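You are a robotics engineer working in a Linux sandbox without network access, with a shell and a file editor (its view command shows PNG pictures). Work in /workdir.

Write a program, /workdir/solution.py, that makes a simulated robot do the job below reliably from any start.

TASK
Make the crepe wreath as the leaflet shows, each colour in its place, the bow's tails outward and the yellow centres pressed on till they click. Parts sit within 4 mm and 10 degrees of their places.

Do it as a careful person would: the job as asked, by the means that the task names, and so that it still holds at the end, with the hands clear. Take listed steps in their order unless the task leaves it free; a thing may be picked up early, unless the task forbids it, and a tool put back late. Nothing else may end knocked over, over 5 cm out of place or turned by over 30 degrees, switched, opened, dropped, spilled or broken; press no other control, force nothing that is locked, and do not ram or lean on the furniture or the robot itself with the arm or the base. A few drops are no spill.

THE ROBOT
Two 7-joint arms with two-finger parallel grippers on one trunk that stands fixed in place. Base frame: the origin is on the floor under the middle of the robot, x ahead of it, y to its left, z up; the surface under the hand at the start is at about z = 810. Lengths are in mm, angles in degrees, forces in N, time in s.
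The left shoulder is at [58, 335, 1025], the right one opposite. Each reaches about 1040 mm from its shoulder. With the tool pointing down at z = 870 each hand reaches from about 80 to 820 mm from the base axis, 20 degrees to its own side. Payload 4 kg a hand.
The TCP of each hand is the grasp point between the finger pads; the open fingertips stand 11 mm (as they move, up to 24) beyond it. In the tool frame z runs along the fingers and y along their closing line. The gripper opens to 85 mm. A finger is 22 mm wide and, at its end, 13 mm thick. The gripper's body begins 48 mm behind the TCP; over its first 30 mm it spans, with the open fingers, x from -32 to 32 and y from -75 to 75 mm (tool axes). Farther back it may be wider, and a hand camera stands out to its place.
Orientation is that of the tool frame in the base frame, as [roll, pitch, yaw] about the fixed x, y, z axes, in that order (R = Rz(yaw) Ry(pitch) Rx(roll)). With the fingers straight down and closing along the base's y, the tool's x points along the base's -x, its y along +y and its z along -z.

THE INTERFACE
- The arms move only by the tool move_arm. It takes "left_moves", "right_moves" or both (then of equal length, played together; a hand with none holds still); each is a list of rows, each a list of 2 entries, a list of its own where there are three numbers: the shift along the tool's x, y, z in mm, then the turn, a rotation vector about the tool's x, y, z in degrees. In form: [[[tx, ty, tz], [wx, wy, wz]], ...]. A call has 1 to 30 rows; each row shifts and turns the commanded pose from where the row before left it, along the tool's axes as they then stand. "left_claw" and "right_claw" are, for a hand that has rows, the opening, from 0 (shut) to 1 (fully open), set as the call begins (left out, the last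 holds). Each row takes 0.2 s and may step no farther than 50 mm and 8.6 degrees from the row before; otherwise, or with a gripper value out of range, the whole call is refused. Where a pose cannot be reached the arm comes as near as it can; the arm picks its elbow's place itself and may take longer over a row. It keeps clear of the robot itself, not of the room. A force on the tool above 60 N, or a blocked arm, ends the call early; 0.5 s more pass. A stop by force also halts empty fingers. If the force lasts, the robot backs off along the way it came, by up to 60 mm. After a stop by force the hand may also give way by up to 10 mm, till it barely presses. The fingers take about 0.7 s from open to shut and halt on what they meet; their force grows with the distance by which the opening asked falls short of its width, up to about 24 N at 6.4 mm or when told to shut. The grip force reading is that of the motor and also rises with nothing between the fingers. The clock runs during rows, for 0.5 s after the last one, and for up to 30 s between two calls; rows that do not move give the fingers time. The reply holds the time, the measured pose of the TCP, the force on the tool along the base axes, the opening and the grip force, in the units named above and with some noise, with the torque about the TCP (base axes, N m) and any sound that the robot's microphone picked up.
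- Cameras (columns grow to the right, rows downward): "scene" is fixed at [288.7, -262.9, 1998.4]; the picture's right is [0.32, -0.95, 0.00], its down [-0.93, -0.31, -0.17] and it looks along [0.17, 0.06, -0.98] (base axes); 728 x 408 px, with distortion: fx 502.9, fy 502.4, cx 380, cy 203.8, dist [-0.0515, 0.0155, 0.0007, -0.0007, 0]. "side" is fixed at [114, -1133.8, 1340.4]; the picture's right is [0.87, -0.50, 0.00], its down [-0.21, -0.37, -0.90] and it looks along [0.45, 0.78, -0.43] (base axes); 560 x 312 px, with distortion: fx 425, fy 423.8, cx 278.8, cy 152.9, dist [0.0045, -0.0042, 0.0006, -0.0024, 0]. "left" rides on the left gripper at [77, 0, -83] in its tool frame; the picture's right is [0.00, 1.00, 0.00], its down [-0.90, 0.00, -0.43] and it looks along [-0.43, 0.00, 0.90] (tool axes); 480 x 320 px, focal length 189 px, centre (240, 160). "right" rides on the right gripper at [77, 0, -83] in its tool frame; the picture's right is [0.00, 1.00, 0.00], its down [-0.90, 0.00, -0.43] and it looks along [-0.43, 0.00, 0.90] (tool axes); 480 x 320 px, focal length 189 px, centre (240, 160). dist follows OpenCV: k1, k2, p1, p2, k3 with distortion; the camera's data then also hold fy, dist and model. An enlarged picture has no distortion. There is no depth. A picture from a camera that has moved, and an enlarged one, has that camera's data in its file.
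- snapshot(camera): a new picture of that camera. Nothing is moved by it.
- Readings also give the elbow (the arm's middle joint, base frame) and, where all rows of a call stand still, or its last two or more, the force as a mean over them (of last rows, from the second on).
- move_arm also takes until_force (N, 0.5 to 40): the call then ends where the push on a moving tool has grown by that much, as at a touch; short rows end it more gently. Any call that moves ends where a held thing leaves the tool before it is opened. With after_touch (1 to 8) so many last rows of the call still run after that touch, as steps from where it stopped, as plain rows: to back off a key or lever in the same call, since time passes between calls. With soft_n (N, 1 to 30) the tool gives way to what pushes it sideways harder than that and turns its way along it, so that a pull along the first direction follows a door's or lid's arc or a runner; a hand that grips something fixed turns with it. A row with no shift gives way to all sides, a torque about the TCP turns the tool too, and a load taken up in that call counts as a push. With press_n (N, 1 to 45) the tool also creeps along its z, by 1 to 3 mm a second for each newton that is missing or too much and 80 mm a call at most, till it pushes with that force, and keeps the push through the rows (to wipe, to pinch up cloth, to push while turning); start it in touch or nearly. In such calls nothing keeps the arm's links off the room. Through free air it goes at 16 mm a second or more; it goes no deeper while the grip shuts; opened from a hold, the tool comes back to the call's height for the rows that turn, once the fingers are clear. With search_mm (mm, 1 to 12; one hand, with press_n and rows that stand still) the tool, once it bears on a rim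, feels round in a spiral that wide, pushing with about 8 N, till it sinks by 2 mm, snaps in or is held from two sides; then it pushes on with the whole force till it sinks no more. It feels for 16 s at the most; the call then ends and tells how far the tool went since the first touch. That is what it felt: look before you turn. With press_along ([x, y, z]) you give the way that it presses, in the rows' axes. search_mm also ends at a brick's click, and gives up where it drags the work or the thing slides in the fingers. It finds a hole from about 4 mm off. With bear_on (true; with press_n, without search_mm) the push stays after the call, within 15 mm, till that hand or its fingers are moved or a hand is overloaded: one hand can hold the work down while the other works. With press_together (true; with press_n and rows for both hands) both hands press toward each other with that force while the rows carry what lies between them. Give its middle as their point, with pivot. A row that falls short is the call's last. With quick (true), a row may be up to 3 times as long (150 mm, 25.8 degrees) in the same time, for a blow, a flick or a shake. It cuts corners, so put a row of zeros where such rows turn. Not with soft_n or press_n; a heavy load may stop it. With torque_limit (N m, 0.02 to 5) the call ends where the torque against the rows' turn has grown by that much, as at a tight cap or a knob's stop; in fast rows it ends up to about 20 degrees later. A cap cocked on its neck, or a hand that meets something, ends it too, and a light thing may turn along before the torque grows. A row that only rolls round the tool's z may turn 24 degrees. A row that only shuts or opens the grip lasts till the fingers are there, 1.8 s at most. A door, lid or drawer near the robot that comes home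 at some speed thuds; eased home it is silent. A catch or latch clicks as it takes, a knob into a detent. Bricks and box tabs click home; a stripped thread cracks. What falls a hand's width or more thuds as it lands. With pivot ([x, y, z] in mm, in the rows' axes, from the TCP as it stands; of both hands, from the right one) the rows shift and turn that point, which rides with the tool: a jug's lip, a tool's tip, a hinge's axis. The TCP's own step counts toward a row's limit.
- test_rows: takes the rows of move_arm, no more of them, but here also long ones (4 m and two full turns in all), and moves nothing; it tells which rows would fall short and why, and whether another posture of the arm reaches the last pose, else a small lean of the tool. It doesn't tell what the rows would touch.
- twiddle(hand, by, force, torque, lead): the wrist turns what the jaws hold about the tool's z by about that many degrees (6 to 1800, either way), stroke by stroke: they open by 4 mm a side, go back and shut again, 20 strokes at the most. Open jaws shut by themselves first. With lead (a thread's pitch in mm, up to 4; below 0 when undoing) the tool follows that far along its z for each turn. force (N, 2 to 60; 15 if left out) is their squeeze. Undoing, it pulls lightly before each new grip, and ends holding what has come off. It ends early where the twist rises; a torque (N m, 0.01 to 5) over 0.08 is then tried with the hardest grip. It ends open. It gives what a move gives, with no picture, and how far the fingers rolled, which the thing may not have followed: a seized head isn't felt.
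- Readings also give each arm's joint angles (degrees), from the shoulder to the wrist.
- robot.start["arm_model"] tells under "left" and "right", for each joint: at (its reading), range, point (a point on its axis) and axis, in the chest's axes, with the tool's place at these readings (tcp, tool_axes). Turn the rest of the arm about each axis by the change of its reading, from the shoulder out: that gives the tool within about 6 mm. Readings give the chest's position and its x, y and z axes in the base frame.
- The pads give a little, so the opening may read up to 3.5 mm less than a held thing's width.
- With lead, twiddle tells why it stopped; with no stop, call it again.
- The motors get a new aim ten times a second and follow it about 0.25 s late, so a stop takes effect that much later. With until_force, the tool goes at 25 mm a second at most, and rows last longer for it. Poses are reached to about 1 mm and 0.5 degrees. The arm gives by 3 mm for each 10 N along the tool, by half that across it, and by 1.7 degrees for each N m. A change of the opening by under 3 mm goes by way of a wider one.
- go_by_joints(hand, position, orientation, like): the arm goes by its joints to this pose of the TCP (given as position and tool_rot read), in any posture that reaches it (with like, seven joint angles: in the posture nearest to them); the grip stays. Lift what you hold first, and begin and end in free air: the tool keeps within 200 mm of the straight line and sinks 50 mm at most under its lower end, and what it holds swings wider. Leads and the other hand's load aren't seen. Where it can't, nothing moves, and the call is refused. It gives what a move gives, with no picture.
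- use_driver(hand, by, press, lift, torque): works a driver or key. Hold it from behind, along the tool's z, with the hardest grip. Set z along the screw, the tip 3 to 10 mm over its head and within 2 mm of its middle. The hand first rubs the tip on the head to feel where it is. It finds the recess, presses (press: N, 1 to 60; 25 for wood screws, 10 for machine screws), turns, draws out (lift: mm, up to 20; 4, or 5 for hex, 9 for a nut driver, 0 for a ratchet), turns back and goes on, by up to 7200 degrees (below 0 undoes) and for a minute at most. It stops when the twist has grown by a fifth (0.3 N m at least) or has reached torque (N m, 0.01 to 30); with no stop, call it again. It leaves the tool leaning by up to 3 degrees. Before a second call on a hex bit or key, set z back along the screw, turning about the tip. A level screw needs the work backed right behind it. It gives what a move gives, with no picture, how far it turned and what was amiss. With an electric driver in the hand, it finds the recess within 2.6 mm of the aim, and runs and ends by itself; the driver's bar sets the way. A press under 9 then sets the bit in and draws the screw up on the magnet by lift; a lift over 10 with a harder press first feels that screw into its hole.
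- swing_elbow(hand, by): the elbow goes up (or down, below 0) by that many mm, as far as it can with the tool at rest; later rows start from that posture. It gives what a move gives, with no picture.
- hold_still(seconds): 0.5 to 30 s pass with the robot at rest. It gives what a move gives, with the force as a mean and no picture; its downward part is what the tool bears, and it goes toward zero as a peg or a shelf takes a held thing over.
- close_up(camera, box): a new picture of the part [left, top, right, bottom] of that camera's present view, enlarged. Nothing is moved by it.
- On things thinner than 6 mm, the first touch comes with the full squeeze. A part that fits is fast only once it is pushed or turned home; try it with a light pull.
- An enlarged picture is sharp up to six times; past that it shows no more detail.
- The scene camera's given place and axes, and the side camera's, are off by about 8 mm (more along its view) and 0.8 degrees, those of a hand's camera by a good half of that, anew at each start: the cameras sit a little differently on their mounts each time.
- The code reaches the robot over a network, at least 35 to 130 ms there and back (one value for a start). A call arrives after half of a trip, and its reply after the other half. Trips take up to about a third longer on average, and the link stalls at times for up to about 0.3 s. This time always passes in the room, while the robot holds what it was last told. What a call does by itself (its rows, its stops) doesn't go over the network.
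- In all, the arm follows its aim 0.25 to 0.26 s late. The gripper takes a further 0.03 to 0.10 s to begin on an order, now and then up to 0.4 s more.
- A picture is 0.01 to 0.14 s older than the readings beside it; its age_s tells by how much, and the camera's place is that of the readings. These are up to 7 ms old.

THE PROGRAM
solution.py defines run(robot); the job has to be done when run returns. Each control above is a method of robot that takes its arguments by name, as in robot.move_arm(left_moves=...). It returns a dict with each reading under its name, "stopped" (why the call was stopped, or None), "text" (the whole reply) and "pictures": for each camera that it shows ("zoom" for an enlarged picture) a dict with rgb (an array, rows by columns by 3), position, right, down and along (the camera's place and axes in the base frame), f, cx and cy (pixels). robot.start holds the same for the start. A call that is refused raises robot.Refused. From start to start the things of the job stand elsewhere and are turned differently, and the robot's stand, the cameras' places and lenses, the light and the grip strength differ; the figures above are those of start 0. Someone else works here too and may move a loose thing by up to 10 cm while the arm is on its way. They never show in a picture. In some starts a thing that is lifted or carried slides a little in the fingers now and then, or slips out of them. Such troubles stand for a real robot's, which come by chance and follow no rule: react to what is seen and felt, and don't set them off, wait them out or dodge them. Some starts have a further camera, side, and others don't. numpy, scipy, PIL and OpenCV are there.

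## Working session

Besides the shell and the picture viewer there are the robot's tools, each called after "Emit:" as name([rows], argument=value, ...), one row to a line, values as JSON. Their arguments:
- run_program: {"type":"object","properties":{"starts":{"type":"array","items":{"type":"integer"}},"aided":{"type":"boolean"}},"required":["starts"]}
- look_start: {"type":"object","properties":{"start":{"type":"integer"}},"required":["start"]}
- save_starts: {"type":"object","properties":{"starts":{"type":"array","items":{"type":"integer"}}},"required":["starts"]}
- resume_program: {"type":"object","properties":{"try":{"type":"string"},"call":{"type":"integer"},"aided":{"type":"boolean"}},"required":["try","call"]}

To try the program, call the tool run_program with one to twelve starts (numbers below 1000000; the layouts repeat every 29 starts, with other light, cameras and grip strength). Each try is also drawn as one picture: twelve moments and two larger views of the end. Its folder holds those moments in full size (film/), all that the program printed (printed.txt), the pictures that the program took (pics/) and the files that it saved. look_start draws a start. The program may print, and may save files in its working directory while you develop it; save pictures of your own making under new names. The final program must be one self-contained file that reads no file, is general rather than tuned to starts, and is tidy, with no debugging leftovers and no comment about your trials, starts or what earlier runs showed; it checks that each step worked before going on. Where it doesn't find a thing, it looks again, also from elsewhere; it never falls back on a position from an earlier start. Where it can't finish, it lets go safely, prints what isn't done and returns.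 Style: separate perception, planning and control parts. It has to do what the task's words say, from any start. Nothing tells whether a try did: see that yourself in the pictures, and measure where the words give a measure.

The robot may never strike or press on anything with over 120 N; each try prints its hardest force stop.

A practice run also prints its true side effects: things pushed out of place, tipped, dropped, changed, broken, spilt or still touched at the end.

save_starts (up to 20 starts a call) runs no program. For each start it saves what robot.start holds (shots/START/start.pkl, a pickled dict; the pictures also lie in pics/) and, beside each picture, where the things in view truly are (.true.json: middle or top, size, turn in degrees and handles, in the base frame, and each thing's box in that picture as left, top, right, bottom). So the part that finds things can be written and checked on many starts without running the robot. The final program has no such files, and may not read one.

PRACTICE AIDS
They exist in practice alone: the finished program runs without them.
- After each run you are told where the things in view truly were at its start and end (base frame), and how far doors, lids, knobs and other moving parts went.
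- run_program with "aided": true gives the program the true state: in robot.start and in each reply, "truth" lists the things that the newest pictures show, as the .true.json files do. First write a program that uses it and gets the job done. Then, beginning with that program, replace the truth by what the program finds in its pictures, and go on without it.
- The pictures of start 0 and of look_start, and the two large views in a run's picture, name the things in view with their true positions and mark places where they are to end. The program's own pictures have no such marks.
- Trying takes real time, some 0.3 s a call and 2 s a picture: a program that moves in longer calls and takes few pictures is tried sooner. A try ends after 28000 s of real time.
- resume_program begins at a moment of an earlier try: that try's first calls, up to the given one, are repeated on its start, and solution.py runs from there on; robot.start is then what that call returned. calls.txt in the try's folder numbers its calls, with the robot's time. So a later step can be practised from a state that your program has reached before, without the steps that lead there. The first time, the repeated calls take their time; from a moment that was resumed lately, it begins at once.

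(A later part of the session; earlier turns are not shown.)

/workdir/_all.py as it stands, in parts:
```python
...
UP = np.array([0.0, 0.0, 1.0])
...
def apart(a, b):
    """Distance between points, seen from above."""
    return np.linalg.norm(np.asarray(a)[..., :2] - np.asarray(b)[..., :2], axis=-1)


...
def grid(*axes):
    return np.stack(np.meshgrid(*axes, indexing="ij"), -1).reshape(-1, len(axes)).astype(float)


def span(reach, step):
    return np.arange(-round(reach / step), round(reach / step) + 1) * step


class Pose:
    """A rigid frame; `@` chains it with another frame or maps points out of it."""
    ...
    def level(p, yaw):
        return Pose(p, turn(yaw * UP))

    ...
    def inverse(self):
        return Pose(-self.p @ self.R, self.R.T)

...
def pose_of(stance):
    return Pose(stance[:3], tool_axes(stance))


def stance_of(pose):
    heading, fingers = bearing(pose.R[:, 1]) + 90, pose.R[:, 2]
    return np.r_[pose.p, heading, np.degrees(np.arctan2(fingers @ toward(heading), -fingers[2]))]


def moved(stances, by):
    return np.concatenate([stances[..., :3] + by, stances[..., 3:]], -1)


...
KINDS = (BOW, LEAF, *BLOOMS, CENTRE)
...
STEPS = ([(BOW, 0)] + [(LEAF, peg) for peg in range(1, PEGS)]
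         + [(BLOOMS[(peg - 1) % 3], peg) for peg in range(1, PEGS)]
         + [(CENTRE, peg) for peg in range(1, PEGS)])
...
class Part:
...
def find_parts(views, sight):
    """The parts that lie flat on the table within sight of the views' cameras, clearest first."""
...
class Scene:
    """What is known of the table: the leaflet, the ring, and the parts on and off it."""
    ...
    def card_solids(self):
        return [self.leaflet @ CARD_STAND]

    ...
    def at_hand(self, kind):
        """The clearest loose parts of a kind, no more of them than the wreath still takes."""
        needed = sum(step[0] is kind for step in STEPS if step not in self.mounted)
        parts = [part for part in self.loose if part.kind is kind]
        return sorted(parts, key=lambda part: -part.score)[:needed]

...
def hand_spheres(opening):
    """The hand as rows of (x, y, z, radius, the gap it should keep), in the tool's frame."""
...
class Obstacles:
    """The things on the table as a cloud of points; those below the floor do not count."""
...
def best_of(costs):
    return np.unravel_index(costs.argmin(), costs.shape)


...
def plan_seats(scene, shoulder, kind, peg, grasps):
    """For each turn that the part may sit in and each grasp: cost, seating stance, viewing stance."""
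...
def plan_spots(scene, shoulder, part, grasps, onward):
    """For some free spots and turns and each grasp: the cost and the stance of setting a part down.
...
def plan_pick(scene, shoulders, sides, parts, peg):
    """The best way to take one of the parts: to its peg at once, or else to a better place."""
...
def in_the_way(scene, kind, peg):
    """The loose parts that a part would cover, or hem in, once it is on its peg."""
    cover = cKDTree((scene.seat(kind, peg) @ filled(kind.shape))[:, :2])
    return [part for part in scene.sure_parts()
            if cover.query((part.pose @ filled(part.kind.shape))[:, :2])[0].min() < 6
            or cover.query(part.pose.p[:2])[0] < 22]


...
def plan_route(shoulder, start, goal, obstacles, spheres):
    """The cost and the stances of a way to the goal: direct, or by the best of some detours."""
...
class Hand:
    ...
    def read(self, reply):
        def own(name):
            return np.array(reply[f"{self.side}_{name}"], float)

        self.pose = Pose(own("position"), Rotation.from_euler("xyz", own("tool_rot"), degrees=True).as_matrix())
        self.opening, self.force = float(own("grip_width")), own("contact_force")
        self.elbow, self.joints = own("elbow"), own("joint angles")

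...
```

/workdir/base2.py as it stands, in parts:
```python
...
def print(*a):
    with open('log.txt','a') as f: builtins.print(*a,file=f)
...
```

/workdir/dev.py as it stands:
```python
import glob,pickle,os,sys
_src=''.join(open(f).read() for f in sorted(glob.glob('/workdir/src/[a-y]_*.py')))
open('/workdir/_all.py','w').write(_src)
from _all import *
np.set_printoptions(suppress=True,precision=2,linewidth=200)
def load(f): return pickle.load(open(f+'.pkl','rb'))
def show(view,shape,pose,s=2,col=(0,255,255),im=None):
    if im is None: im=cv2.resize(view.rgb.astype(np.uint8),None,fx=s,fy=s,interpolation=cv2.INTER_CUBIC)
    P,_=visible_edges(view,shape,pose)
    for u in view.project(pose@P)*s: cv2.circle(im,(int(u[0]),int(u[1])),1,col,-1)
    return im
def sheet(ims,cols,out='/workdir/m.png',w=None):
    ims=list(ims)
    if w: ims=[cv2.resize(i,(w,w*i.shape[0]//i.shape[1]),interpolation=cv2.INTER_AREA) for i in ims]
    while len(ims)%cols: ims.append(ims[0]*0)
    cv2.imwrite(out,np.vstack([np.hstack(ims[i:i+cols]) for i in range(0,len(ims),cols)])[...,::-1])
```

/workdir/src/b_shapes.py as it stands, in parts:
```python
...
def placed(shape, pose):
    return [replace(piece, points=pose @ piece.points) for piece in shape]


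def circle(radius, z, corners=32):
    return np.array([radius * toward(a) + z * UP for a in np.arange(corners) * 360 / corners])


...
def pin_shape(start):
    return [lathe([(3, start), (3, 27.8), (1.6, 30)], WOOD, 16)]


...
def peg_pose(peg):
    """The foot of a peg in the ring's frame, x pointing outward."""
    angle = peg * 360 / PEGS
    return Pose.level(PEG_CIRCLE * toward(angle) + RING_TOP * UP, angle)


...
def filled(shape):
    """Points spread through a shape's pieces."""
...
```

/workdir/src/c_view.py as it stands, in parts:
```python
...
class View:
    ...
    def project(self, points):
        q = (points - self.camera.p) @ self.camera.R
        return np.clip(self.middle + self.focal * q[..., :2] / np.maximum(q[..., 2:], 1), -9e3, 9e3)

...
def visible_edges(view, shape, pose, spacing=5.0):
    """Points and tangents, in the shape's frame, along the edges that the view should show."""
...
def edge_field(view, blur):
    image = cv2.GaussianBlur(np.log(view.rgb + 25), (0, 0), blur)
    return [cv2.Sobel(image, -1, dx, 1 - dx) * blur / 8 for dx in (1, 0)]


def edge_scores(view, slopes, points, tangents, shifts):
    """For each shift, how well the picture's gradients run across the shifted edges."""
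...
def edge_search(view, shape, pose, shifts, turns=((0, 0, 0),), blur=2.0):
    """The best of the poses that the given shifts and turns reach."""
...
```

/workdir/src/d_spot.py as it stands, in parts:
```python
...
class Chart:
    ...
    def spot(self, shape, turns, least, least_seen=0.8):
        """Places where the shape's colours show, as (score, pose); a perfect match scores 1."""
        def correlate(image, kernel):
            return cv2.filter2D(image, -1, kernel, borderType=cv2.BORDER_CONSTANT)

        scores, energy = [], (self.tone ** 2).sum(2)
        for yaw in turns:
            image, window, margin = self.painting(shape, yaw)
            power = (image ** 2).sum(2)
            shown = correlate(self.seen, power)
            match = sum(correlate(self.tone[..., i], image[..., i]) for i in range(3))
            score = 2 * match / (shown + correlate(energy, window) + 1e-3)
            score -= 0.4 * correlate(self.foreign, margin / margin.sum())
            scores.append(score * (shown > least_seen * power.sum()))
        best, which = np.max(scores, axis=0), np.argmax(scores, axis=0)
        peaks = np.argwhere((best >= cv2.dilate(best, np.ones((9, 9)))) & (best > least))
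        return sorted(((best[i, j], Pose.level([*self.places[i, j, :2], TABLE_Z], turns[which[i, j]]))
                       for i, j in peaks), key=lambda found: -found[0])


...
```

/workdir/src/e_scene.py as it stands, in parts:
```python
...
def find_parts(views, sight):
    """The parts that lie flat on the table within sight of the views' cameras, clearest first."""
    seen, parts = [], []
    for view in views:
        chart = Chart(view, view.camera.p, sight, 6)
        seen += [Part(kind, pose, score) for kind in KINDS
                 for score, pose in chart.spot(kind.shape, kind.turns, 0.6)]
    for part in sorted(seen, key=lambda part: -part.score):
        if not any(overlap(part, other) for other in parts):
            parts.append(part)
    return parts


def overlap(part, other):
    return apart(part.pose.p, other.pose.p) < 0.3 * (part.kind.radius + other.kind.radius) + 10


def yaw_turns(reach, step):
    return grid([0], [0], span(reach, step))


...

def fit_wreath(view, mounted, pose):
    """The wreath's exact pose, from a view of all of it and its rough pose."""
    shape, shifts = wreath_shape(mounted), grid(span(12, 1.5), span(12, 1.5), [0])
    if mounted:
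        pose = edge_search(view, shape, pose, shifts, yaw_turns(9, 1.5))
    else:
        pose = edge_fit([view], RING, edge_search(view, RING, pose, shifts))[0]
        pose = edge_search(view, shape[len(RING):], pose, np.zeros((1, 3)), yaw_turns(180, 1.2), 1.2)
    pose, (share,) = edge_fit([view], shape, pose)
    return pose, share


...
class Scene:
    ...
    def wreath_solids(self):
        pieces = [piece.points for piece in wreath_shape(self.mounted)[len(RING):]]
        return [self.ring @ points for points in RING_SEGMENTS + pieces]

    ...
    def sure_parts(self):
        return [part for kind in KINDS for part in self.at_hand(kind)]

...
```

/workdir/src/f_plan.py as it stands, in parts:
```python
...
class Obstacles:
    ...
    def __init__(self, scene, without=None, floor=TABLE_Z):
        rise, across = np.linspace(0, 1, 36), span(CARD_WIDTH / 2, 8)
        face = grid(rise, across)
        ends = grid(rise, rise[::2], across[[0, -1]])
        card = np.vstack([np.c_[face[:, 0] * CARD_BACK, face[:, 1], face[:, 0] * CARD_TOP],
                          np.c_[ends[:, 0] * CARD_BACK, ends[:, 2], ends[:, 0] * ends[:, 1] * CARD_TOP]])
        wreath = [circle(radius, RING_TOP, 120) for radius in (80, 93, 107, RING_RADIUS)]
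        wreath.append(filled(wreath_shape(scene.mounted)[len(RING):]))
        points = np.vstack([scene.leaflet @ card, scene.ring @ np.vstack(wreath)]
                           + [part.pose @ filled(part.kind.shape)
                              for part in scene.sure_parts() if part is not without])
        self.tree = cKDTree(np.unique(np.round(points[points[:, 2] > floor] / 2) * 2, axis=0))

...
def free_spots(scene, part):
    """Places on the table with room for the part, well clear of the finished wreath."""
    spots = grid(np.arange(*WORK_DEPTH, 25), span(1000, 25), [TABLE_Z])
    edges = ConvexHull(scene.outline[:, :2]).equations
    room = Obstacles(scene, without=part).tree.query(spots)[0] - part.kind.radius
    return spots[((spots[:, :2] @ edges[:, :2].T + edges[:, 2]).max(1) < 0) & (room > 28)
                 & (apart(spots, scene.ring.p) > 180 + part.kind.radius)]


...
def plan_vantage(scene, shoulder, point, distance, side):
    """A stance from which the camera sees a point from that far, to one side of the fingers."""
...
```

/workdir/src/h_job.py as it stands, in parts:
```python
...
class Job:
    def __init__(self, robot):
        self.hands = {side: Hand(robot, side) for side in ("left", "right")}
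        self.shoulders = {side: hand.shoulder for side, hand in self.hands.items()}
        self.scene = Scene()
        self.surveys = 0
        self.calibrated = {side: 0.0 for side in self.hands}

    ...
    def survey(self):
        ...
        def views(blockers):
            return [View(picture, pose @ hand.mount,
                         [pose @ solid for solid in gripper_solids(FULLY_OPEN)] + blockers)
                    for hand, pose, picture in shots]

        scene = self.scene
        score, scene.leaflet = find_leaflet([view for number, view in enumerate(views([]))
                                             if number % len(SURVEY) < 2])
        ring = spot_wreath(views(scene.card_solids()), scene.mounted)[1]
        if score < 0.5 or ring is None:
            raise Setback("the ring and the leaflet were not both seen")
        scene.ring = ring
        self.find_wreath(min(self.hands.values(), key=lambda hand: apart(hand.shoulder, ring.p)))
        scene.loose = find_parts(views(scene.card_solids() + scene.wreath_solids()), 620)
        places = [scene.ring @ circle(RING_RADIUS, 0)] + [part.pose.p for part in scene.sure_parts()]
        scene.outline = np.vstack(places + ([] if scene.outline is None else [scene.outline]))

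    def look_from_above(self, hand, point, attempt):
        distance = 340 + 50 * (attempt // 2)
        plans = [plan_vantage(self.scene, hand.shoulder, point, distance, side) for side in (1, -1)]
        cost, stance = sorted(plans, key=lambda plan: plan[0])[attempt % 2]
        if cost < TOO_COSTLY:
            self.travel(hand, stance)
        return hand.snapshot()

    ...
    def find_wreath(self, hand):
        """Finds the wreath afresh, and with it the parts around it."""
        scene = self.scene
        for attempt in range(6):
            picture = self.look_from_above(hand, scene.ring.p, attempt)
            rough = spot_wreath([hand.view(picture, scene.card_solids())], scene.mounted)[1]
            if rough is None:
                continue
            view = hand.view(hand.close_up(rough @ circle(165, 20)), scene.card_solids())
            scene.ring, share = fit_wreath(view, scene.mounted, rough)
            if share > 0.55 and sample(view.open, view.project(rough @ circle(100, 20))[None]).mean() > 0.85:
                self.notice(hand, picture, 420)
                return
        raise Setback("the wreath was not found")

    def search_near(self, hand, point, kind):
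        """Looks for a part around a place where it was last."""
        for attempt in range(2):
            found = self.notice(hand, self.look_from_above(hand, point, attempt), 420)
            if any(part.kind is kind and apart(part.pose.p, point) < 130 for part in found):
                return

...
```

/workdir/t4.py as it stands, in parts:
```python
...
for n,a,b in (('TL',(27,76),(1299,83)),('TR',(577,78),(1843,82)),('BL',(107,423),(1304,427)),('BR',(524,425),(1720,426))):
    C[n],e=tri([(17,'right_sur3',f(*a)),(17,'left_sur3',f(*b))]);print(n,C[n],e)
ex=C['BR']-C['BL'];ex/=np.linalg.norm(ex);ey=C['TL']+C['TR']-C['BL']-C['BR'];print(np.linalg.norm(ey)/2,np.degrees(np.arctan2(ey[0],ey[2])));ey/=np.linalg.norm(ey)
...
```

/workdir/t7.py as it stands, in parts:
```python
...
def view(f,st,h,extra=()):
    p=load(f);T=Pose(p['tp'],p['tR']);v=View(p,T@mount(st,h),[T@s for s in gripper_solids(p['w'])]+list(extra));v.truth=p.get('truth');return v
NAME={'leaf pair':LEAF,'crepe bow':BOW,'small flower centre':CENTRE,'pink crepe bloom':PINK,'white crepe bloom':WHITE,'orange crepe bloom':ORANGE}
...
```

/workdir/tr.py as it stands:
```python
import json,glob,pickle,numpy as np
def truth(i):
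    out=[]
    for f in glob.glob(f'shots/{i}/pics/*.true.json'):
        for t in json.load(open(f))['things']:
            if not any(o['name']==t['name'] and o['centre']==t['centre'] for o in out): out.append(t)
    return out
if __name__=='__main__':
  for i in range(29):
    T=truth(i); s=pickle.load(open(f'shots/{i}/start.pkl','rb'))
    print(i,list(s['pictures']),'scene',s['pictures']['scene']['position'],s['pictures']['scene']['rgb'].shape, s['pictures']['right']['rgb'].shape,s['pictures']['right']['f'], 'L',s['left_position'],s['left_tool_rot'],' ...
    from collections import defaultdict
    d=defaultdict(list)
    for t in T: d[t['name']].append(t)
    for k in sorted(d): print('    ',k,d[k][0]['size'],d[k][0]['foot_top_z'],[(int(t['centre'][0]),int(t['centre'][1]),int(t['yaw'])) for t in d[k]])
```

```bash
        """Lays the load on a free spot, handy for the arm that takes it next."""
        part, grasp = hand.load.part, stance_of(hand.load.pose.inverse())[None]
        part.pose = Pose.level(np.r_[hand.pose.p[:2], TABLE_Z], 0)
        costs, stances = plan_spots(self.scene, hand.shoulder, part, grasp, self.shoulders[onward])
        stance = stances[best_of(costs)]
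        self.travel(hand, moved(stance, CRUISE * UP))
        if hand.feel_down(moved(stance, -3 * UP)) > 9:
            self.scene.loose.append(Part(part.kind, Pose.level(np.r_[hand.pose.p[:2], TABLE_Z], 0), 0.0))
            hand.rise_to(CRUISE)
            self.notice(hand, self.look_from_above(hand, np.r_[stance[:2], TABLE_Z], 0), 420)
            raise Setback("the spot was not free")
        lying = hand.pose @ hand.load.pose
        part.pose, part.moves = Pose.level(np.r_[lying.p[:2], TABLE_Z], lying.yaw), part.moves + 1
        hand.release()
        self.scene.loose.append(part)
        hand.rise_to(CRUISE)

    # ---- Mounting

    def plan_seat(self, hand, peg):
        grasp = stance_of(hand.load.pose.inverse())[None]
        costs, stances, lookouts = plan_seats(self.scene, hand.shoulder, hand.load.part.kind, peg, grasp)
        best = best_of(costs)
        if costs[best] > TOO_COSTLY:
            raise Setback("the peg is out of reach with this grip")
        return stances[best], lookouts[best]

    def sight_peg(self, hand, peg):
        """From beside the peg, measures it and the load. False if the wreath is not where it was."""
        scene, load = self.scene, hand.load
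        self.travel(hand, self.plan_seat(hand, peg)[1])
        picture = hand.close_up(np.vstack([scene.ring @ peg_pose(peg) @ circle(32, 15),
                                           hand.pose @ load.pose @ circle(24, 6)]))
        held, share = fit_held(hand.inner_view(picture), load.part.kind, load.pose)
        change = load.pose.inverse() @ held
        if share < 0.45 or change.lean > 20 or np.linalg.norm(change.p) > 7:
            raise Setback(f"the {load.part.kind.name} has shifted in the fingers")
        if np.linalg.norm(change.p) > 0.7 or np.linalg.norm(turn_vector(change.R)) > 2.5:
            load.pose = held
        ring, share, peg_share = fit_peg(hand.view(picture, scene.card_solids()), scene.mounted, scene.ring, peg)
        if share < 0.5 or peg_share < 0.5:
            return False
        scene.ring = ring
        return True

    def insert(self, hand, peg, search):
        """Lowers the load onto its peg and presses it home. False if it does not get there."""
        kind, stance = hand.load.part.kind, self.plan_seat(hand, peg)[0]
        seat, depth = self.scene.seat(kind, peg).p, peg_height(peg) - kind.seat + 3.5
        self.travel(hand, moved(stance, (TABLE_Z + CRUISE - seat[2]) * UP))
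        if hand.feel_down(moved(stance, depth * UP)) < 3:
            hand.wait()
            hand.centre_load(seat)
            heard = hand.press_down(kind.press, depth, search)
            for force in (1, 1.6):
                gap = (hand.pose @ hand.load.pose).p[2] - seat[2]
                if gap < 1.2 and (kind is not CENTRE or "snap" in heard) or not hand.holding:
                    break
                heard += hand.press_down(force * kind.press, max(gap, 0) + 4)
            gap = (hand.pose @ hand.load.pose).p[2] - seat[2]
            hand.ease_off()
            if hand.holding and (("snap" in heard) if kind is CENTRE else abs(gap) < 2):
                return True
        hand.rise_to(CRUISE)
        return False

    def mount(self, hand, peg):
        kind, failures = hand.load.part.kind, 0
        for _ in range(6):
            if not self.sight_peg(hand, peg):
                self.find_wreath(hand)
            elif self.insert(hand, peg, search=3 if failures else None):
                hand.release()
                self.scene.mounted.append((kind, peg))
                hand.rise_to(CRUISE + 25)
                return
            else:
                failures += 1
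                if failures == 3:
                    break
        raise Setback(f"the {kind.name} did not go on")

    def inspect(self, hand, kind, peg):
        """Checks that the part just mounted sits in its place."""
        scene = self.scene
        hand.wait(3, FULLY_OPEN)
        view = hand.view(hand.close_up(scene.ring @ peg_pose(peg) @ circle(55, 15)), scene.card_solids())
        ring, share, _ = fit_peg(view, scene.mounted, scene.ring, peg)
        seat = ring @ seat_pose(kind, peg)
        pose, part_share = fit_lying(view, kind, seat, 3, 12)
        return share > 0.5 and part_share > 0.5 and apart(pose.p, seat.p) < 3 and abs(wrap(pose.yaw - seat.yaw)) < 7

    # ---- The steps

    def advance(self, kind, peg):
        """Does the next thing toward a step: clears its place, brings its part nearer, or mounts it."""
        scene = self.scene
        if scene.outline is None or not scene.at_hand(kind):
            self.survey()
            if not scene.at_hand(kind):
                raise Setback(f"no {kind.name} is in sight")
        blocking = in_the_way(scene, kind, peg)
        strangers = [part for part in blocking if part.kind is not kind or len(blocking) > 1]
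        hand, onward = self.pick(strangers[:1], None) if strangers else self.pick(blocking or scene.at_hand(kind), peg)
        if onward:
            self.set_down(hand, onward)
        else:
            self.mount(hand, peg)
            self.inspect(hand, kind, peg)

    def recover(self):
        """Leaves both hands empty, above the table and in the usual posture."""
        for hand in self.hands.values():
            hand.wait()
            hand.aim = hand.pose
            if hand.holding:
                self.set_down(hand, hand.side)
            elif hand.load:
                kind, place = hand.load.part.kind, np.r_[hand.pose.p[:2], TABLE_Z]
                hand.load = None
                self.search_near(hand, place, kind)
            elif hand.opening < 26:
                hand.wait(3, 33)
            hand.rise_to(CRUISE)
            if hand.joints[5] < 0 or abs(hand.joints[4:]).max() > 168:
                hand.go(moved(hand.stance, 120 * UP - 80 * toward(hand.stance[3])))
                hand.unwind()

    def do_step(self, kind, peg):
        setbacks, troubled = 0, False
        for _ in range(4 * TRIES):
            try:
                if troubled:
                    self.recover()
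                    troubled = False
                if (kind, peg) in self.scene.mounted:
                    return
                self.advance(kind, peg)
            except Setback as setback:
                setbacks, troubled = setbacks + 1, True
                if setbacks == TRIES:
                    raise Setback(f"{kind.name} on peg {peg}: {setback}") from setback

    def withdraw(self):
        for hand in self.hands.values():
            self.cross(hand, hand.park)


def run(robot):
    job = Job(robot)
    try:
        for kind, peg in STEPS:
            job.do_step(kind, peg)
    except Setback as setback:
        print("Stopped at the", setback)
    job.withdraw()
E
python - <<'E'
s=open('/workdir/src/c_view.py').read()
s=s.replace("\n\n\nclass View:","\nPICTURE_SIZE, FOCAL_LENGTH = np.array([480, 320]), 189.0\n\n\nclass View:")
open('/workdir/src/c_view.py','w').write(s)
E
cat > t8.py <<'E'
from dev import *
from tr import truth
from t7 import view,NAME
import time
for d in sorted(glob.glob('runs/009_start*')):
    st=int(d.split('start')[1]);t0=time.time()
    F=[(f[:-4],f.split('/')[-1].split('_')[0]) for f in sorted(glob.glob(d+'/*_sur?.pkl'))]
    S=Scene();s,S.leaflet=find_leaflet([view(f,st,h) for f,h in F if f[-1] in '03']);t1=time.time()
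    r,S.ring=spot_wreath([view(f,st,h,S.card_solids()) for f,h in F],[]);t2=time.time()
    T=truth(st);rt=[t for t in T if 'ring' in t['name']][0]
    ring,sh=fit_wreath(view(d+'/right_sur0',st,'right',S.card_solids()),[],S.ring);t3=time.time()
    S.ring=Pose.level([*rt['centre'][:2],810],rt['yaw']-90)
    S.loose=find_parts([view(f,st,h,S.card_solids()+S.wreath_solids()) for f,h in F],620)
    print(st,'ring',ring.p-S.ring.p,'%.1f %.2f'%(wrap(ring.yaw-S.ring.yaw),sh),'t',np.diff([t0,t1,t2,t3,time.time()]),' | '.join(k.name[:3]+' '+' '.join('%d'%(p.score*100) for p in S.loose if p.kind is k) for k in KINDS),flush=True)
    S.outline=np.vstack([S.ring@circle(120,0)]+[p.pose.p for p in S.sure_parts()])
    pickle.dump((S.leaflet.p,S.leaflet.R,S.ring.p,S.ring.R,[(KINDS.index(p.kind),p.pose.p,p.pose.R,p.score) for p in S.loose]),open(f'scene{st}.pkl','wb'))
E
timeout 570 python -u t8.py
```

```text
0 ring [0.03 0.14 0.  ] -0.3 0.96 t [ 2.99  2.01  2.7  36.88] bow 92 | lea 95 95 91 91 90 89 62 62 62 | pin 93 92 | whi 96 96 74 67 63 63 63 62 62 62 62 62 62 61 61 60 60 | ora 85 84 | yel 92 91 89 87 85 81
14 ring [-0.21  0.25  0.  ] 0.3 0.97 t [ 1.98  1.41  2.43 35.48] bow 89 | lea 96 96 95 94 93 93 71 64 62 61 60 60 | pin 93 92 | whi 94 93 76 68 68 63 61 60 60 60 | ora 87 85 | yel 94 93 93 91 87 87
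15 ring [-0.22 -0.01  0.  ] -0.7 0.92 t [ 1.67  1.1   1.69 30.69] bow 87 | lea 94 94 93 91 90 88 68 61 60 | pin 93 91 | whi 97 95 63 61 61 60 | ora 83 75 | yel 96 94 85 83 82 77
17 ring [ 0.05 -0.2   0.  ] -51.8 0.97 t [ 1.66  1.38  2.35 33.02] bow 91 | lea 97 96 96 94 91 90 65 62 62 61 60 60 | pin 94 90 | whi 93 92 83 71 68 64 62 62 62 61 61 61 61 61 61 60 60 60 60 60 60 60 60 60 | ora 87 82 | yel 93 93 93 92 91 88
21 ring [0.35 0.66 0.  ] 0.3 0.97 t [ 1.68  1.18  1.66 28.02] bow 91 | lea 95 94 93 92 91 91 64 61 60 | pin 92 90 | whi 95 95 69 68 66 62 61 60 60 | ora 87 85 | yel 95 93 92 91 91 90
24 ring [-0.63  1.53  0.  ] 53.2 0.92 t [ 1.81  1.18  1.78 28.61] bow 87 | lea 97 92 92 92 92 88 61 60 60 | pin 92 89 | whi 94 93 74 71 63 62 62 61 61 61 61 61 61 61 61 60 60 60 60 | ora 85 83 | yel 94 93 91 91 87 86
26 ring [0.04 0.15 0.  ] 157.5 0.83 t [ 1.67  1.19  1.62 27.62] bow 93 | lea 96 96 91 91 90 62 62 62 62 61 60 60 | pin 92 89 | whi 93 91 75 74 64 63 62 62 62 62 62 62 61 61 61 60 60 60 60 | ora 86 85 | yel 95 91 90 88 86 82
3 ring [0.   0.02 0.  ] -50.9 0.97 t [ 1.42  1.05  1.49 25.33] bow 85 | lea 96 96 95 94 92 91 76 63 | pin 89 87 | whi 95 94 68 68 67 66 63 62 61 61 61 61 60 60 60 60 | ora 86 84 | yel 93 89 89 85 82 81 62 60
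8 ring [ 0.12 -0.35  0.  ] 51.1 0.95 t [ 1.39  1.04  1.51 27.07] bow 89 | lea 95 95 94 92 89 89 68 63 63 62 61 60 | pin 92 91 | whi 92 91 63 63 62 61 61 60 | ora 85 71 | yel 91 90 88 85 85 79
9 ring [0.3  0.45 0.  ] -52.1 0.93 t [ 2.    1.65  2.4  39.02] bow 94 | lea 97 96 96 95 90 90 71 61 61 60 | pin 92 91 | whi 95 92 73 71 63 63 63 62 62 61 61 61 61 61 61 61 60 60 60 | ora 85 82 | yel 95 94 91 91 89 87
```

```bash
cd /workdir; python - <<'E'
from dev import *
from t7 import view
ims=[]
for st in (17,0):
    L,LR,Rp,RR,P=pickle.load(open(f'scene{st}.pkl','rb'));S=Scene(Pose(L,LR),Pose(Rp,RR))
    print([(KINDS[k].name[:3],int(p[0]),int(p[1]),int(s*100)) for k,p,R,s in P if s<.84 and k in(1,3)])
    for f in ('left_sur2','right_sur3','right_sur2'):
        v=view(f'runs/009_start{st}/{f}',st,f.split('_')[0],S.card_solids());im=v.rgb.astype(np.uint8).copy()
        for p in find_parts([v],620):
            u=v.project(p.pose.p).astype(int);cv2.putText(im,'%d'%(p.score*100),(int(u[0]),int(u[1])),0,.4,(255,0,0) if p.score<.8 else (0,0,255))
        ims.append(im)
sheet(ims,3)
E
```

```text
[('whi', 963, -472, 83), ('whi', 968, -273, 71), ('whi', 972, 108, 68), ('lea', 690, -265, 65), ('whi', 968, 266, 64), ('whi', 970, 180, 62), ('whi', 801, -718, 62), ('lea', 440, -381, 62), ('lea', 516, -404, 62), ('whi', 883, -718, 62), ('whi', 845, -718, 61), ('whi', 966, -370, 61), ('whi', 970, -1118, 61), ('whi', 968, -575, 61), ('lea', 566, -264, 61), ('whi', 967, 333, 61), ('whi', 967, 398, 61), ('whi', 968, -423, 60), ('lea', 873, -417, 60), ('lea', 548, -660, 60), ('whi', 968, -653, 60), ('whi', 968, -313, 60), ('whi', 671, -718, 60), ('whi', 996, 476, 60), ('whi', 1038, 479, 60), ('whi', 967, 445, 60), ('whi', 1001, 722, 60), ('whi', 1038, -718, 60)]
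[('whi', 966, -367, 74), ('whi', 973, 10, 67), ('whi', 969, 160, 63), ('whi', 968, -489, 63), ('whi', 966, -605, 63), ('lea', 490, -366, 62), ('whi', 994, 73, 62), ('lea', 404, -451, 62), ('whi', 966, -545, 62), ('whi', 966, -737, 62), ('whi', 966, -665, 62), ('whi', 966, -705, 62), ('lea', 790, -438, 62), ('whi', 971, 315, 62), ('whi', 973, 200, 61), ('whi', 998, 485, 61), ('whi', 966, -1112, 60), ('whi', 1039, -712, 60)]
```

View /workdir/m.png

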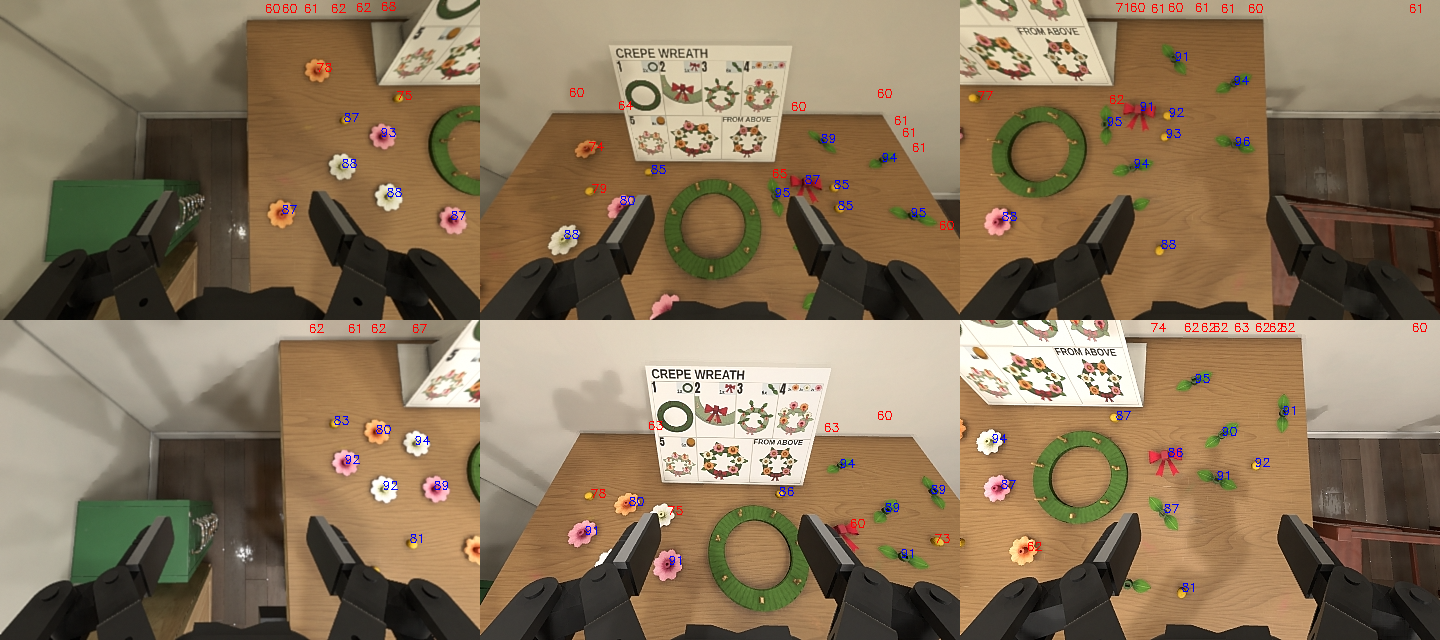

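```bash
cd /workdir; python - <<'E'
s=open('src/d_spot.py').read()
s=s.replace("""            score -= 0.4 * correlate(self.foreign, margin / margin.sum())
""","""            score -= 0.5 * (correlate(self.foreign, margin) + 3) / (correlate(self.seen, margin) + 3)
""")
open('src/d_spot.py','w').write(s)
s=open('src/e_scene.py').read()
s=s.replace('''    return apart(part.pose.p, other.pose.p) < 0.3 * (part.kind.radius + other.kind.radius) + 10
''','''    """Whether the middle of either part lies on the other."""
    return apart(part.pose.p, other.pose.p) < 65 and any(
        apart(a.pose.p, b.pose @ filled(b.kind.shape)).min() < 7 for a, b in ((part, other), (other, part)))
''')
s=s.replace("chart.spot(kind.shape, kind.turns, 0.6)","chart.spot(kind.shape, kind.turns, 0.62)")
s=s.replace('''        pose = edge_search(view, shape[len(RING):], pose, np.zeros((1, 3)), yaw_turns(180, 1.2), 1.2)
''','''        feet = [piece for peg in range(PEGS) for piece in placed(FOOT + pin_shape(8.3), peg_pose(peg))]
        pose = edge_search(view, feet, pose, np.zeros((1, 3)), yaw_turns(180 / PEGS + 1, 0.5), 1.2)
        pose = Pose.level(pose.p, (pose @ peg_pose(key_peg(view, pose))).yaw)
''')
s=s.replace('''def fit_wreath(''','''def key_peg(view, pose):
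    """Which of the bare ring's pegs looks most like the short key, and least like a pin."""
    slopes, shifts = edge_field(view, 1.0), grid(span(1, 0.5), span(1, 0.5), [0])

    def likeness(shape, foot):
        points, tangents = visible_edges(view, shape, foot, 1.0)
        if len(points) < 8:
            return 0.0
        return edge_scores(view, slopes, foot @ points, tangents @ foot.R.T, shifts).max()

    feet = [pose @ peg_pose(peg) for peg in range(PEGS)]
    return int(np.argmax([likeness(KEY, foot) - likeness(FOOT + pin_shape(8.3), foot)
                          - likeness(pin_shape(14), foot) for foot in feet]))


def fit_wreath(''')
open('src/e_scene.py','w').write(s)
s=open('src/f_plan.py').read()
s=s.replace('''        wreath = [circle(radius''','''        wall = grid([CARD_BACK + 70], span(900, 20), np.arange(40, 400, 20))
        wreath = [circle(radius''').replace("scene.leaflet @ card, scene.ring","scene.leaflet @ np.vstack([card, wall]), scene.ring")
open('src/f_plan.py','w').write(s)
s=open('src/h_job.py').read()
s=s.replace('''    def look_from_above(self, hand, point, attempt):
        distance = 340 + 50 * (attempt // 2)
        plans = [plan_vantage(self.scene, hand.shoulder, point, distance, side) for side in (1, -1)]
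        cost, stance = sorted(plans, key=lambda plan: plan[0])[attempt % 2]
''','''    def look_from_above(self, hand, point):
        """A picture of the table around a point, each time from another side or distance."""
        distance, side = 340 + 40 * (self.looks % 3), 1 if self.looks % 2 else -1
        self.looks += 1
        cost, stance = plan_vantage(self.scene, hand.shoulder, point, distance, side)
''').replace("self.surveys = 0\n","self.surveys = self.looks = 0\n").replace("scene.ring.p, attempt)","scene.ring.p)").replace("point, attempt), 420)","point), 420)").replace("TABLE_Z], 0), 420)","TABLE_Z]), 420)").replace("for attempt in range","for _ in range")
s=s.replace('''        scene.loose = find_parts(views(scene.card_solids() + scene.wreath_solids()), 620)
''','''        scene.loose = find_parts(views(scene.card_solids() + scene.wreath_solids()), 620)
        scene.loose = scene.sure_parts()
''')
open('src/h_job.py','w').write(s)
E
timeout 570 python -u t8.py
```

```text
0 ring [0.03 0.14 0.  ] -0.3 0.96 t [ 2.54  1.97  1.27 41.86] bow 91 | lea 95 94 90 90 90 88 | pin 91 91 | whi 95 95 | ora 84 83 | yel 91 90 87 85 83 80
14 ring [-0.21  0.24  0.  ] 0.3 0.97 t [ 1.93  1.32  1.   37.32] bow 88 | lea 96 96 94 94 92 92 67 62 | pin 91 91 | whi 93 92 62 | ora 86 83 | yel 93 92 91 90 86 86
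15 ring [-0.38 -0.1   0.  ] 102.1 0.94 t [ 1.61  1.19  0.7  31.06] bow 86 | lea 94 93 92 90 89 87 | pin 92 90 | whi 96 94 | ora 81 73 | yel 95 93 84 79 76 76
17 ring [-0.05 -0.15  0.  ] -154.6 0.96 t [ 1.35  1.15  0.67 29.18] bow 90 | lea 97 96 95 94 90 89 | pin 93 89 | whi 92 91 71 | ora 86 80 | yel 92 92 92 91 89 86
21 ring [0.41 0.75 0.  ] -153.8 0.97 t [ 1.31  1.07  0.67 29.32] bow 90 | lea 95 94 93 91 90 90 | pin 91 88 | whi 94 94 | ora 86 83 | yel 94 91 91 90 90 88
24 ring [-0.42  1.23  0.  ] 154.6 0.90 t [ 1.27  1.04  0.7  29.61] bow 86 | lea 96 92 91 91 91 86 | pin 89 87 | whi 93 92 | ora 84 81 | yel 93 91 90 90 85 84
26 ring [-0.1  0.1  0. ] 2.8 0.84 t [ 1.51  1.16  0.69 31.12] bow 92 | lea 96 96 91 90 89 | pin 90 88 | whi 92 90 | ora 84 83 | yel 94 89 89 87 85 79
3 ring [-0.1 -0.1  0. ] 0.4 0.99 t [ 2.1   1.88  1.21 35.7 ] bow 84 | lea 96 96 95 93 92 90 72 | pin 88 85 | whi 94 93 | ora 85 82 | yel 91 88 87 84 81 80
8 ring [ 0.14 -0.31  0.  ] -154.8 0.92 t [ 1.59  1.62  0.83 32.56] bow 88 | lea 94 94 93 92 88 88 65 | pin 91 90 | whi 90 90 | ora 84 71 | yel 89 88 84 84 84 76
9 ring [0.21 0.4  0.  ] -154.9 0.93 t [ 1.76  1.32  0.86 36.29] bow 94 | lea 96 95 95 94 89 89 69 | pin 91 89 | whi 95 91 | ora 84 81 | yel 94 91 90 89 87 85
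```

```bash
cd /workdir; cat > dry.py <<'E'
# dry run of the planner on true layouts
from dev import *
import _all,time,sys
from tr import truth
from t7 import NAME
SH={'left':np.array([58,335,1025.]),'right':np.array([58,-335,1025.])}
def scene_of(st):
    T=truth(st);rt=[t for t in T if 'ring' in t['name']][0];ring=Pose.level([*rt['centre'][:2],810],rt['yaw']-90)
    if os.path.exists(f'scene{st}.pkl'):
        L,LR,Rp,RR,P=pickle.load(open(f'scene{st}.pkl','rb'));S=Scene(Pose(L,LR),ring);S.loose=[Part(KINDS[k],Pose(p,R),s) for k,p,R,s in P];S.loose=S.sure_parts()
    S.outline=np.vstack([S.ring@circle(120,0)]+[p.pose.p for p in S.sure_parts()]);return S
def dry(st):
    S=scene_of(st);at={s:np.array([290,500*g,1140,15*g,0.]) for s,g in (('left',1),('right',-1))};park=dict(at);out=[];t0=time.time()
    def go(side,goal):
        worst=0
        for o,g in [(o,park[o]) for o in at if o!=side and apart(at[o],park[o])>40]+[(side,goal)]:
            c,p=plan_route(SH[o],at[o],g,Obstacles(S),hand_spheres(40));at[o]=g;worst=max(worst,c)
        return worst
    v=[plan_vantage(S,SH['right'],S.ring.p,d,sd)[0] for d in (340,420) for sd in (1,-1)]
    for kind,peg in STEPS:
        for it in range(5):
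            bl=in_the_way(S,kind,peg);sg=[p for p in bl if p.kind is not kind or len(bl)>1]
            P=plan_pick(S,SH,SH,sg[:1],None) if sg else plan_pick(S,SH,SH,bl or S.at_hand(kind),peg)
            w=go(P.side,moved(P.stance,70*UP));S.loose.remove(P.part);g=stance_of(P.part.pose.inverse()@pose_of(P.stance))[None]
            tag=f"{P.part.kind.name[:2]}{peg}{P.side[0]}t{P.stance[4]:.0f}c{P.cost:.0f}"
            if P.onward:
                c,s=plan_spots(S,SH[P.side],P.part,g,SH[P.onward]);s=s[best_of(c)];w=max(w,go(P.side,moved(s,64*UP)));q=pose_of(s)@pose_of(g[0]).inverse()
                P.part.pose=Pose.level(q.p,q.yaw);P.part.moves+=1;S.loose.append(P.part);out.append(tag+('>>' if sg else '>')+(f'!{w:.0f}' if w>5 else ''))
            else:
                c,s,l=plan_seats(S,SH[P.side],kind,peg,g);b=best_of(c);w=max(w,go(P.side,l[b]));w=max(w,go(P.side,moved(s[b],(50-kind.seat)*UP)));S.mounted.append((kind,peg));out.append(tag+(f'!{w:.0f}' if w>5 else ''));break
        else: out.append('STUCK');break
    print(st,np.round(v),' '.join(out),'%.0fs'%(time.time()-t0),flush=True)
if __name__=='__main__':
    for st in sys.argv[1:]: dry(int(st))
E
timeout 570 python -u dry.py 0 3 8 9 14 15 17 21 24 26
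```

```text
0 [0. 0. 0. 0.] bo0rt0c1 le1rt0c0 le2rt0c0 ye3rt0c1>> le3rt0c0 le4rt16c2 le5lt8c1 le6rt16c2 pi1rt0c1 wh2rt0c1 or3rt0c1 pi4lt16c2 wh5lt0c1 or6lt0c1 ye1rt0c0 ye2rt0c0 ye3rt0c0 ye4rt0c0 ye5lt0c0 ye6rt16c3 35s
3 [0. 0. 0. 0.] bo0rt24c4 le1rt0c0 le2rt0c0 le3rt0c0 le4rt0c0 le5rt0c0 le6rt0c1 pi1rt0c1 wh2lt0c1 or3lt0c1 pi4lt0c1 wh5lt0c1 or6lt0c1 ye1rt0c0 ye2lt0c0 ye3lt0c0 ye4lt8c0 ye5rt8c1 ye6rt16c1 41s
8 [0. 0. 0. 0.] bo0rt24c3 le1rt0c0 le2rt8c1 le3rt16c1 le4rt16c2 le5rt8c1 le6rt32c4 pi1rt0c1 wh2rt8c1 or3rt16c2 pi4rt16c2 wh5rt8c2 or6lt24c3 ye1rt0c0 ye2rt8c0 ye3rt16c1 ye4rt16c2 ye5lt24c2 ye6lt55c13> ye6rt0c0 35s
9 [0. 0. 0. 0.] bo0rt0c1 le1rt0c0 le2rt0c0 le3rt0c0 le4rt0c0 le5rt0c0 le6rt0c0 pi1rt0c1 wh2rt0c1 or3rt0c1 pi4rt16c2 wh5lt0c1 or6lt0c1 ye1rt0c0 ye2rt0c0 ye3rt0c0 ye4rt0c0 ye5lt0c0 ye6rt0c0 37s
14 [0. 0. 0. 0.] bo0rt8c2 le1rt8c1 le2rt8c1 le3rt8c1 le4rt0c0 le5rt0c0 le6rt40c6> le6rt0c0 pi1rt8c1 wh2rt8c1 or3rt8c1 pi4lt8c1 wh5rt8c1 or6lt24c3 ye1rt8c0 ye2rt8c1 ye3rt8c0 ye4lt8c0 ye5lt8c0 ye6rt24c2 27s
15 [0. 0. 0. 0.] le0rt0c1>> bo0rt32c6> bo0rt0c1 le1rt0c0 le2rt0c0 le3rt8c1 le4rt8c1 le5rt16c1 le6rt48c10> le6rt0c0 pi1rt0c1 wh2rt16c2 or3rt8c1 pi4rt8c1 wh5rt24c3 or6lt24c3 ye1rt0c0 ye2rt0c0 ye3rt8c0 ye4rt8c0 ye5rt0c0 ye6rt24c2 35s
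17 [0. 0. 0. 0.] bo0rt0c1 le1rt0c0 le2rt0c0 le3rt0c0 le4rt0c0 le5rt16c1 le6rt16c2 pi1rt0c1 wh2rt0c1 or3lt16c2 pi4lt8c1 wh5lt0c1 or6lt0c1 ye1rt0c0 ye2rt0c0 ye3rt8c1 ye4lt8c0 ye5lt8c0 ye6rt8c2 39s
21 [0. 0. 0. 0.] bo0rt0c2 le1rt0c0 le2rt0c0 le3rt0c0 le4rt0c0 le5rt16c1 le6rt32c4> le6rt0c0 pi1lt0c1 wh2lt0c1 or3rt0c1 pi4rt0c1 wh5rt0c1 or6lt16c2 ye1rt0c0 ye2rt0c0 ye3rt0c0 ye4rt0c0 ye5rt8c0 ye6lt0c0 41s
24 [0. 0. 0. 0.] bo0rt0c1 le1rt0c0 le2rt8c2 le3rt8c3 le4rt0c0 le5rt0c0 le6rt24c2> le6rt0c0 pi1lt0c1 wh2lt0c1 or3lt8c1 pi4lt16c2 wh5rt0c1 or6lt8c1 ye1rt0c0 ye2lt0c0 ye3lt8c0 ye4rt0c0 ye5rt8c0 ye6rt16c1 26sTraceback (most recent call last):
  File "/workdir/dry.py", line 34, in <module>
    for st in sys.argv[1:]: dry(int(st))
                            ~~~^^^^^^^^^
  File "/workdir/dry.py", line 23, in dry
    P=plan_pick(S,SH,SH,sg[:1],None) if sg else plan_pick(S,SH,SH,bl or S.at_hand(kind),peg)
                                                ~~~~~~~~~^^^^^^^^^^^^^^^^^^^^^^^^^^^^^^^^^^^
  File "/workdir/_all.py", line 926, in plan_pick
    kind = parts[0].kind
           ~~~~~^^^
IndexError: list index out of range
```

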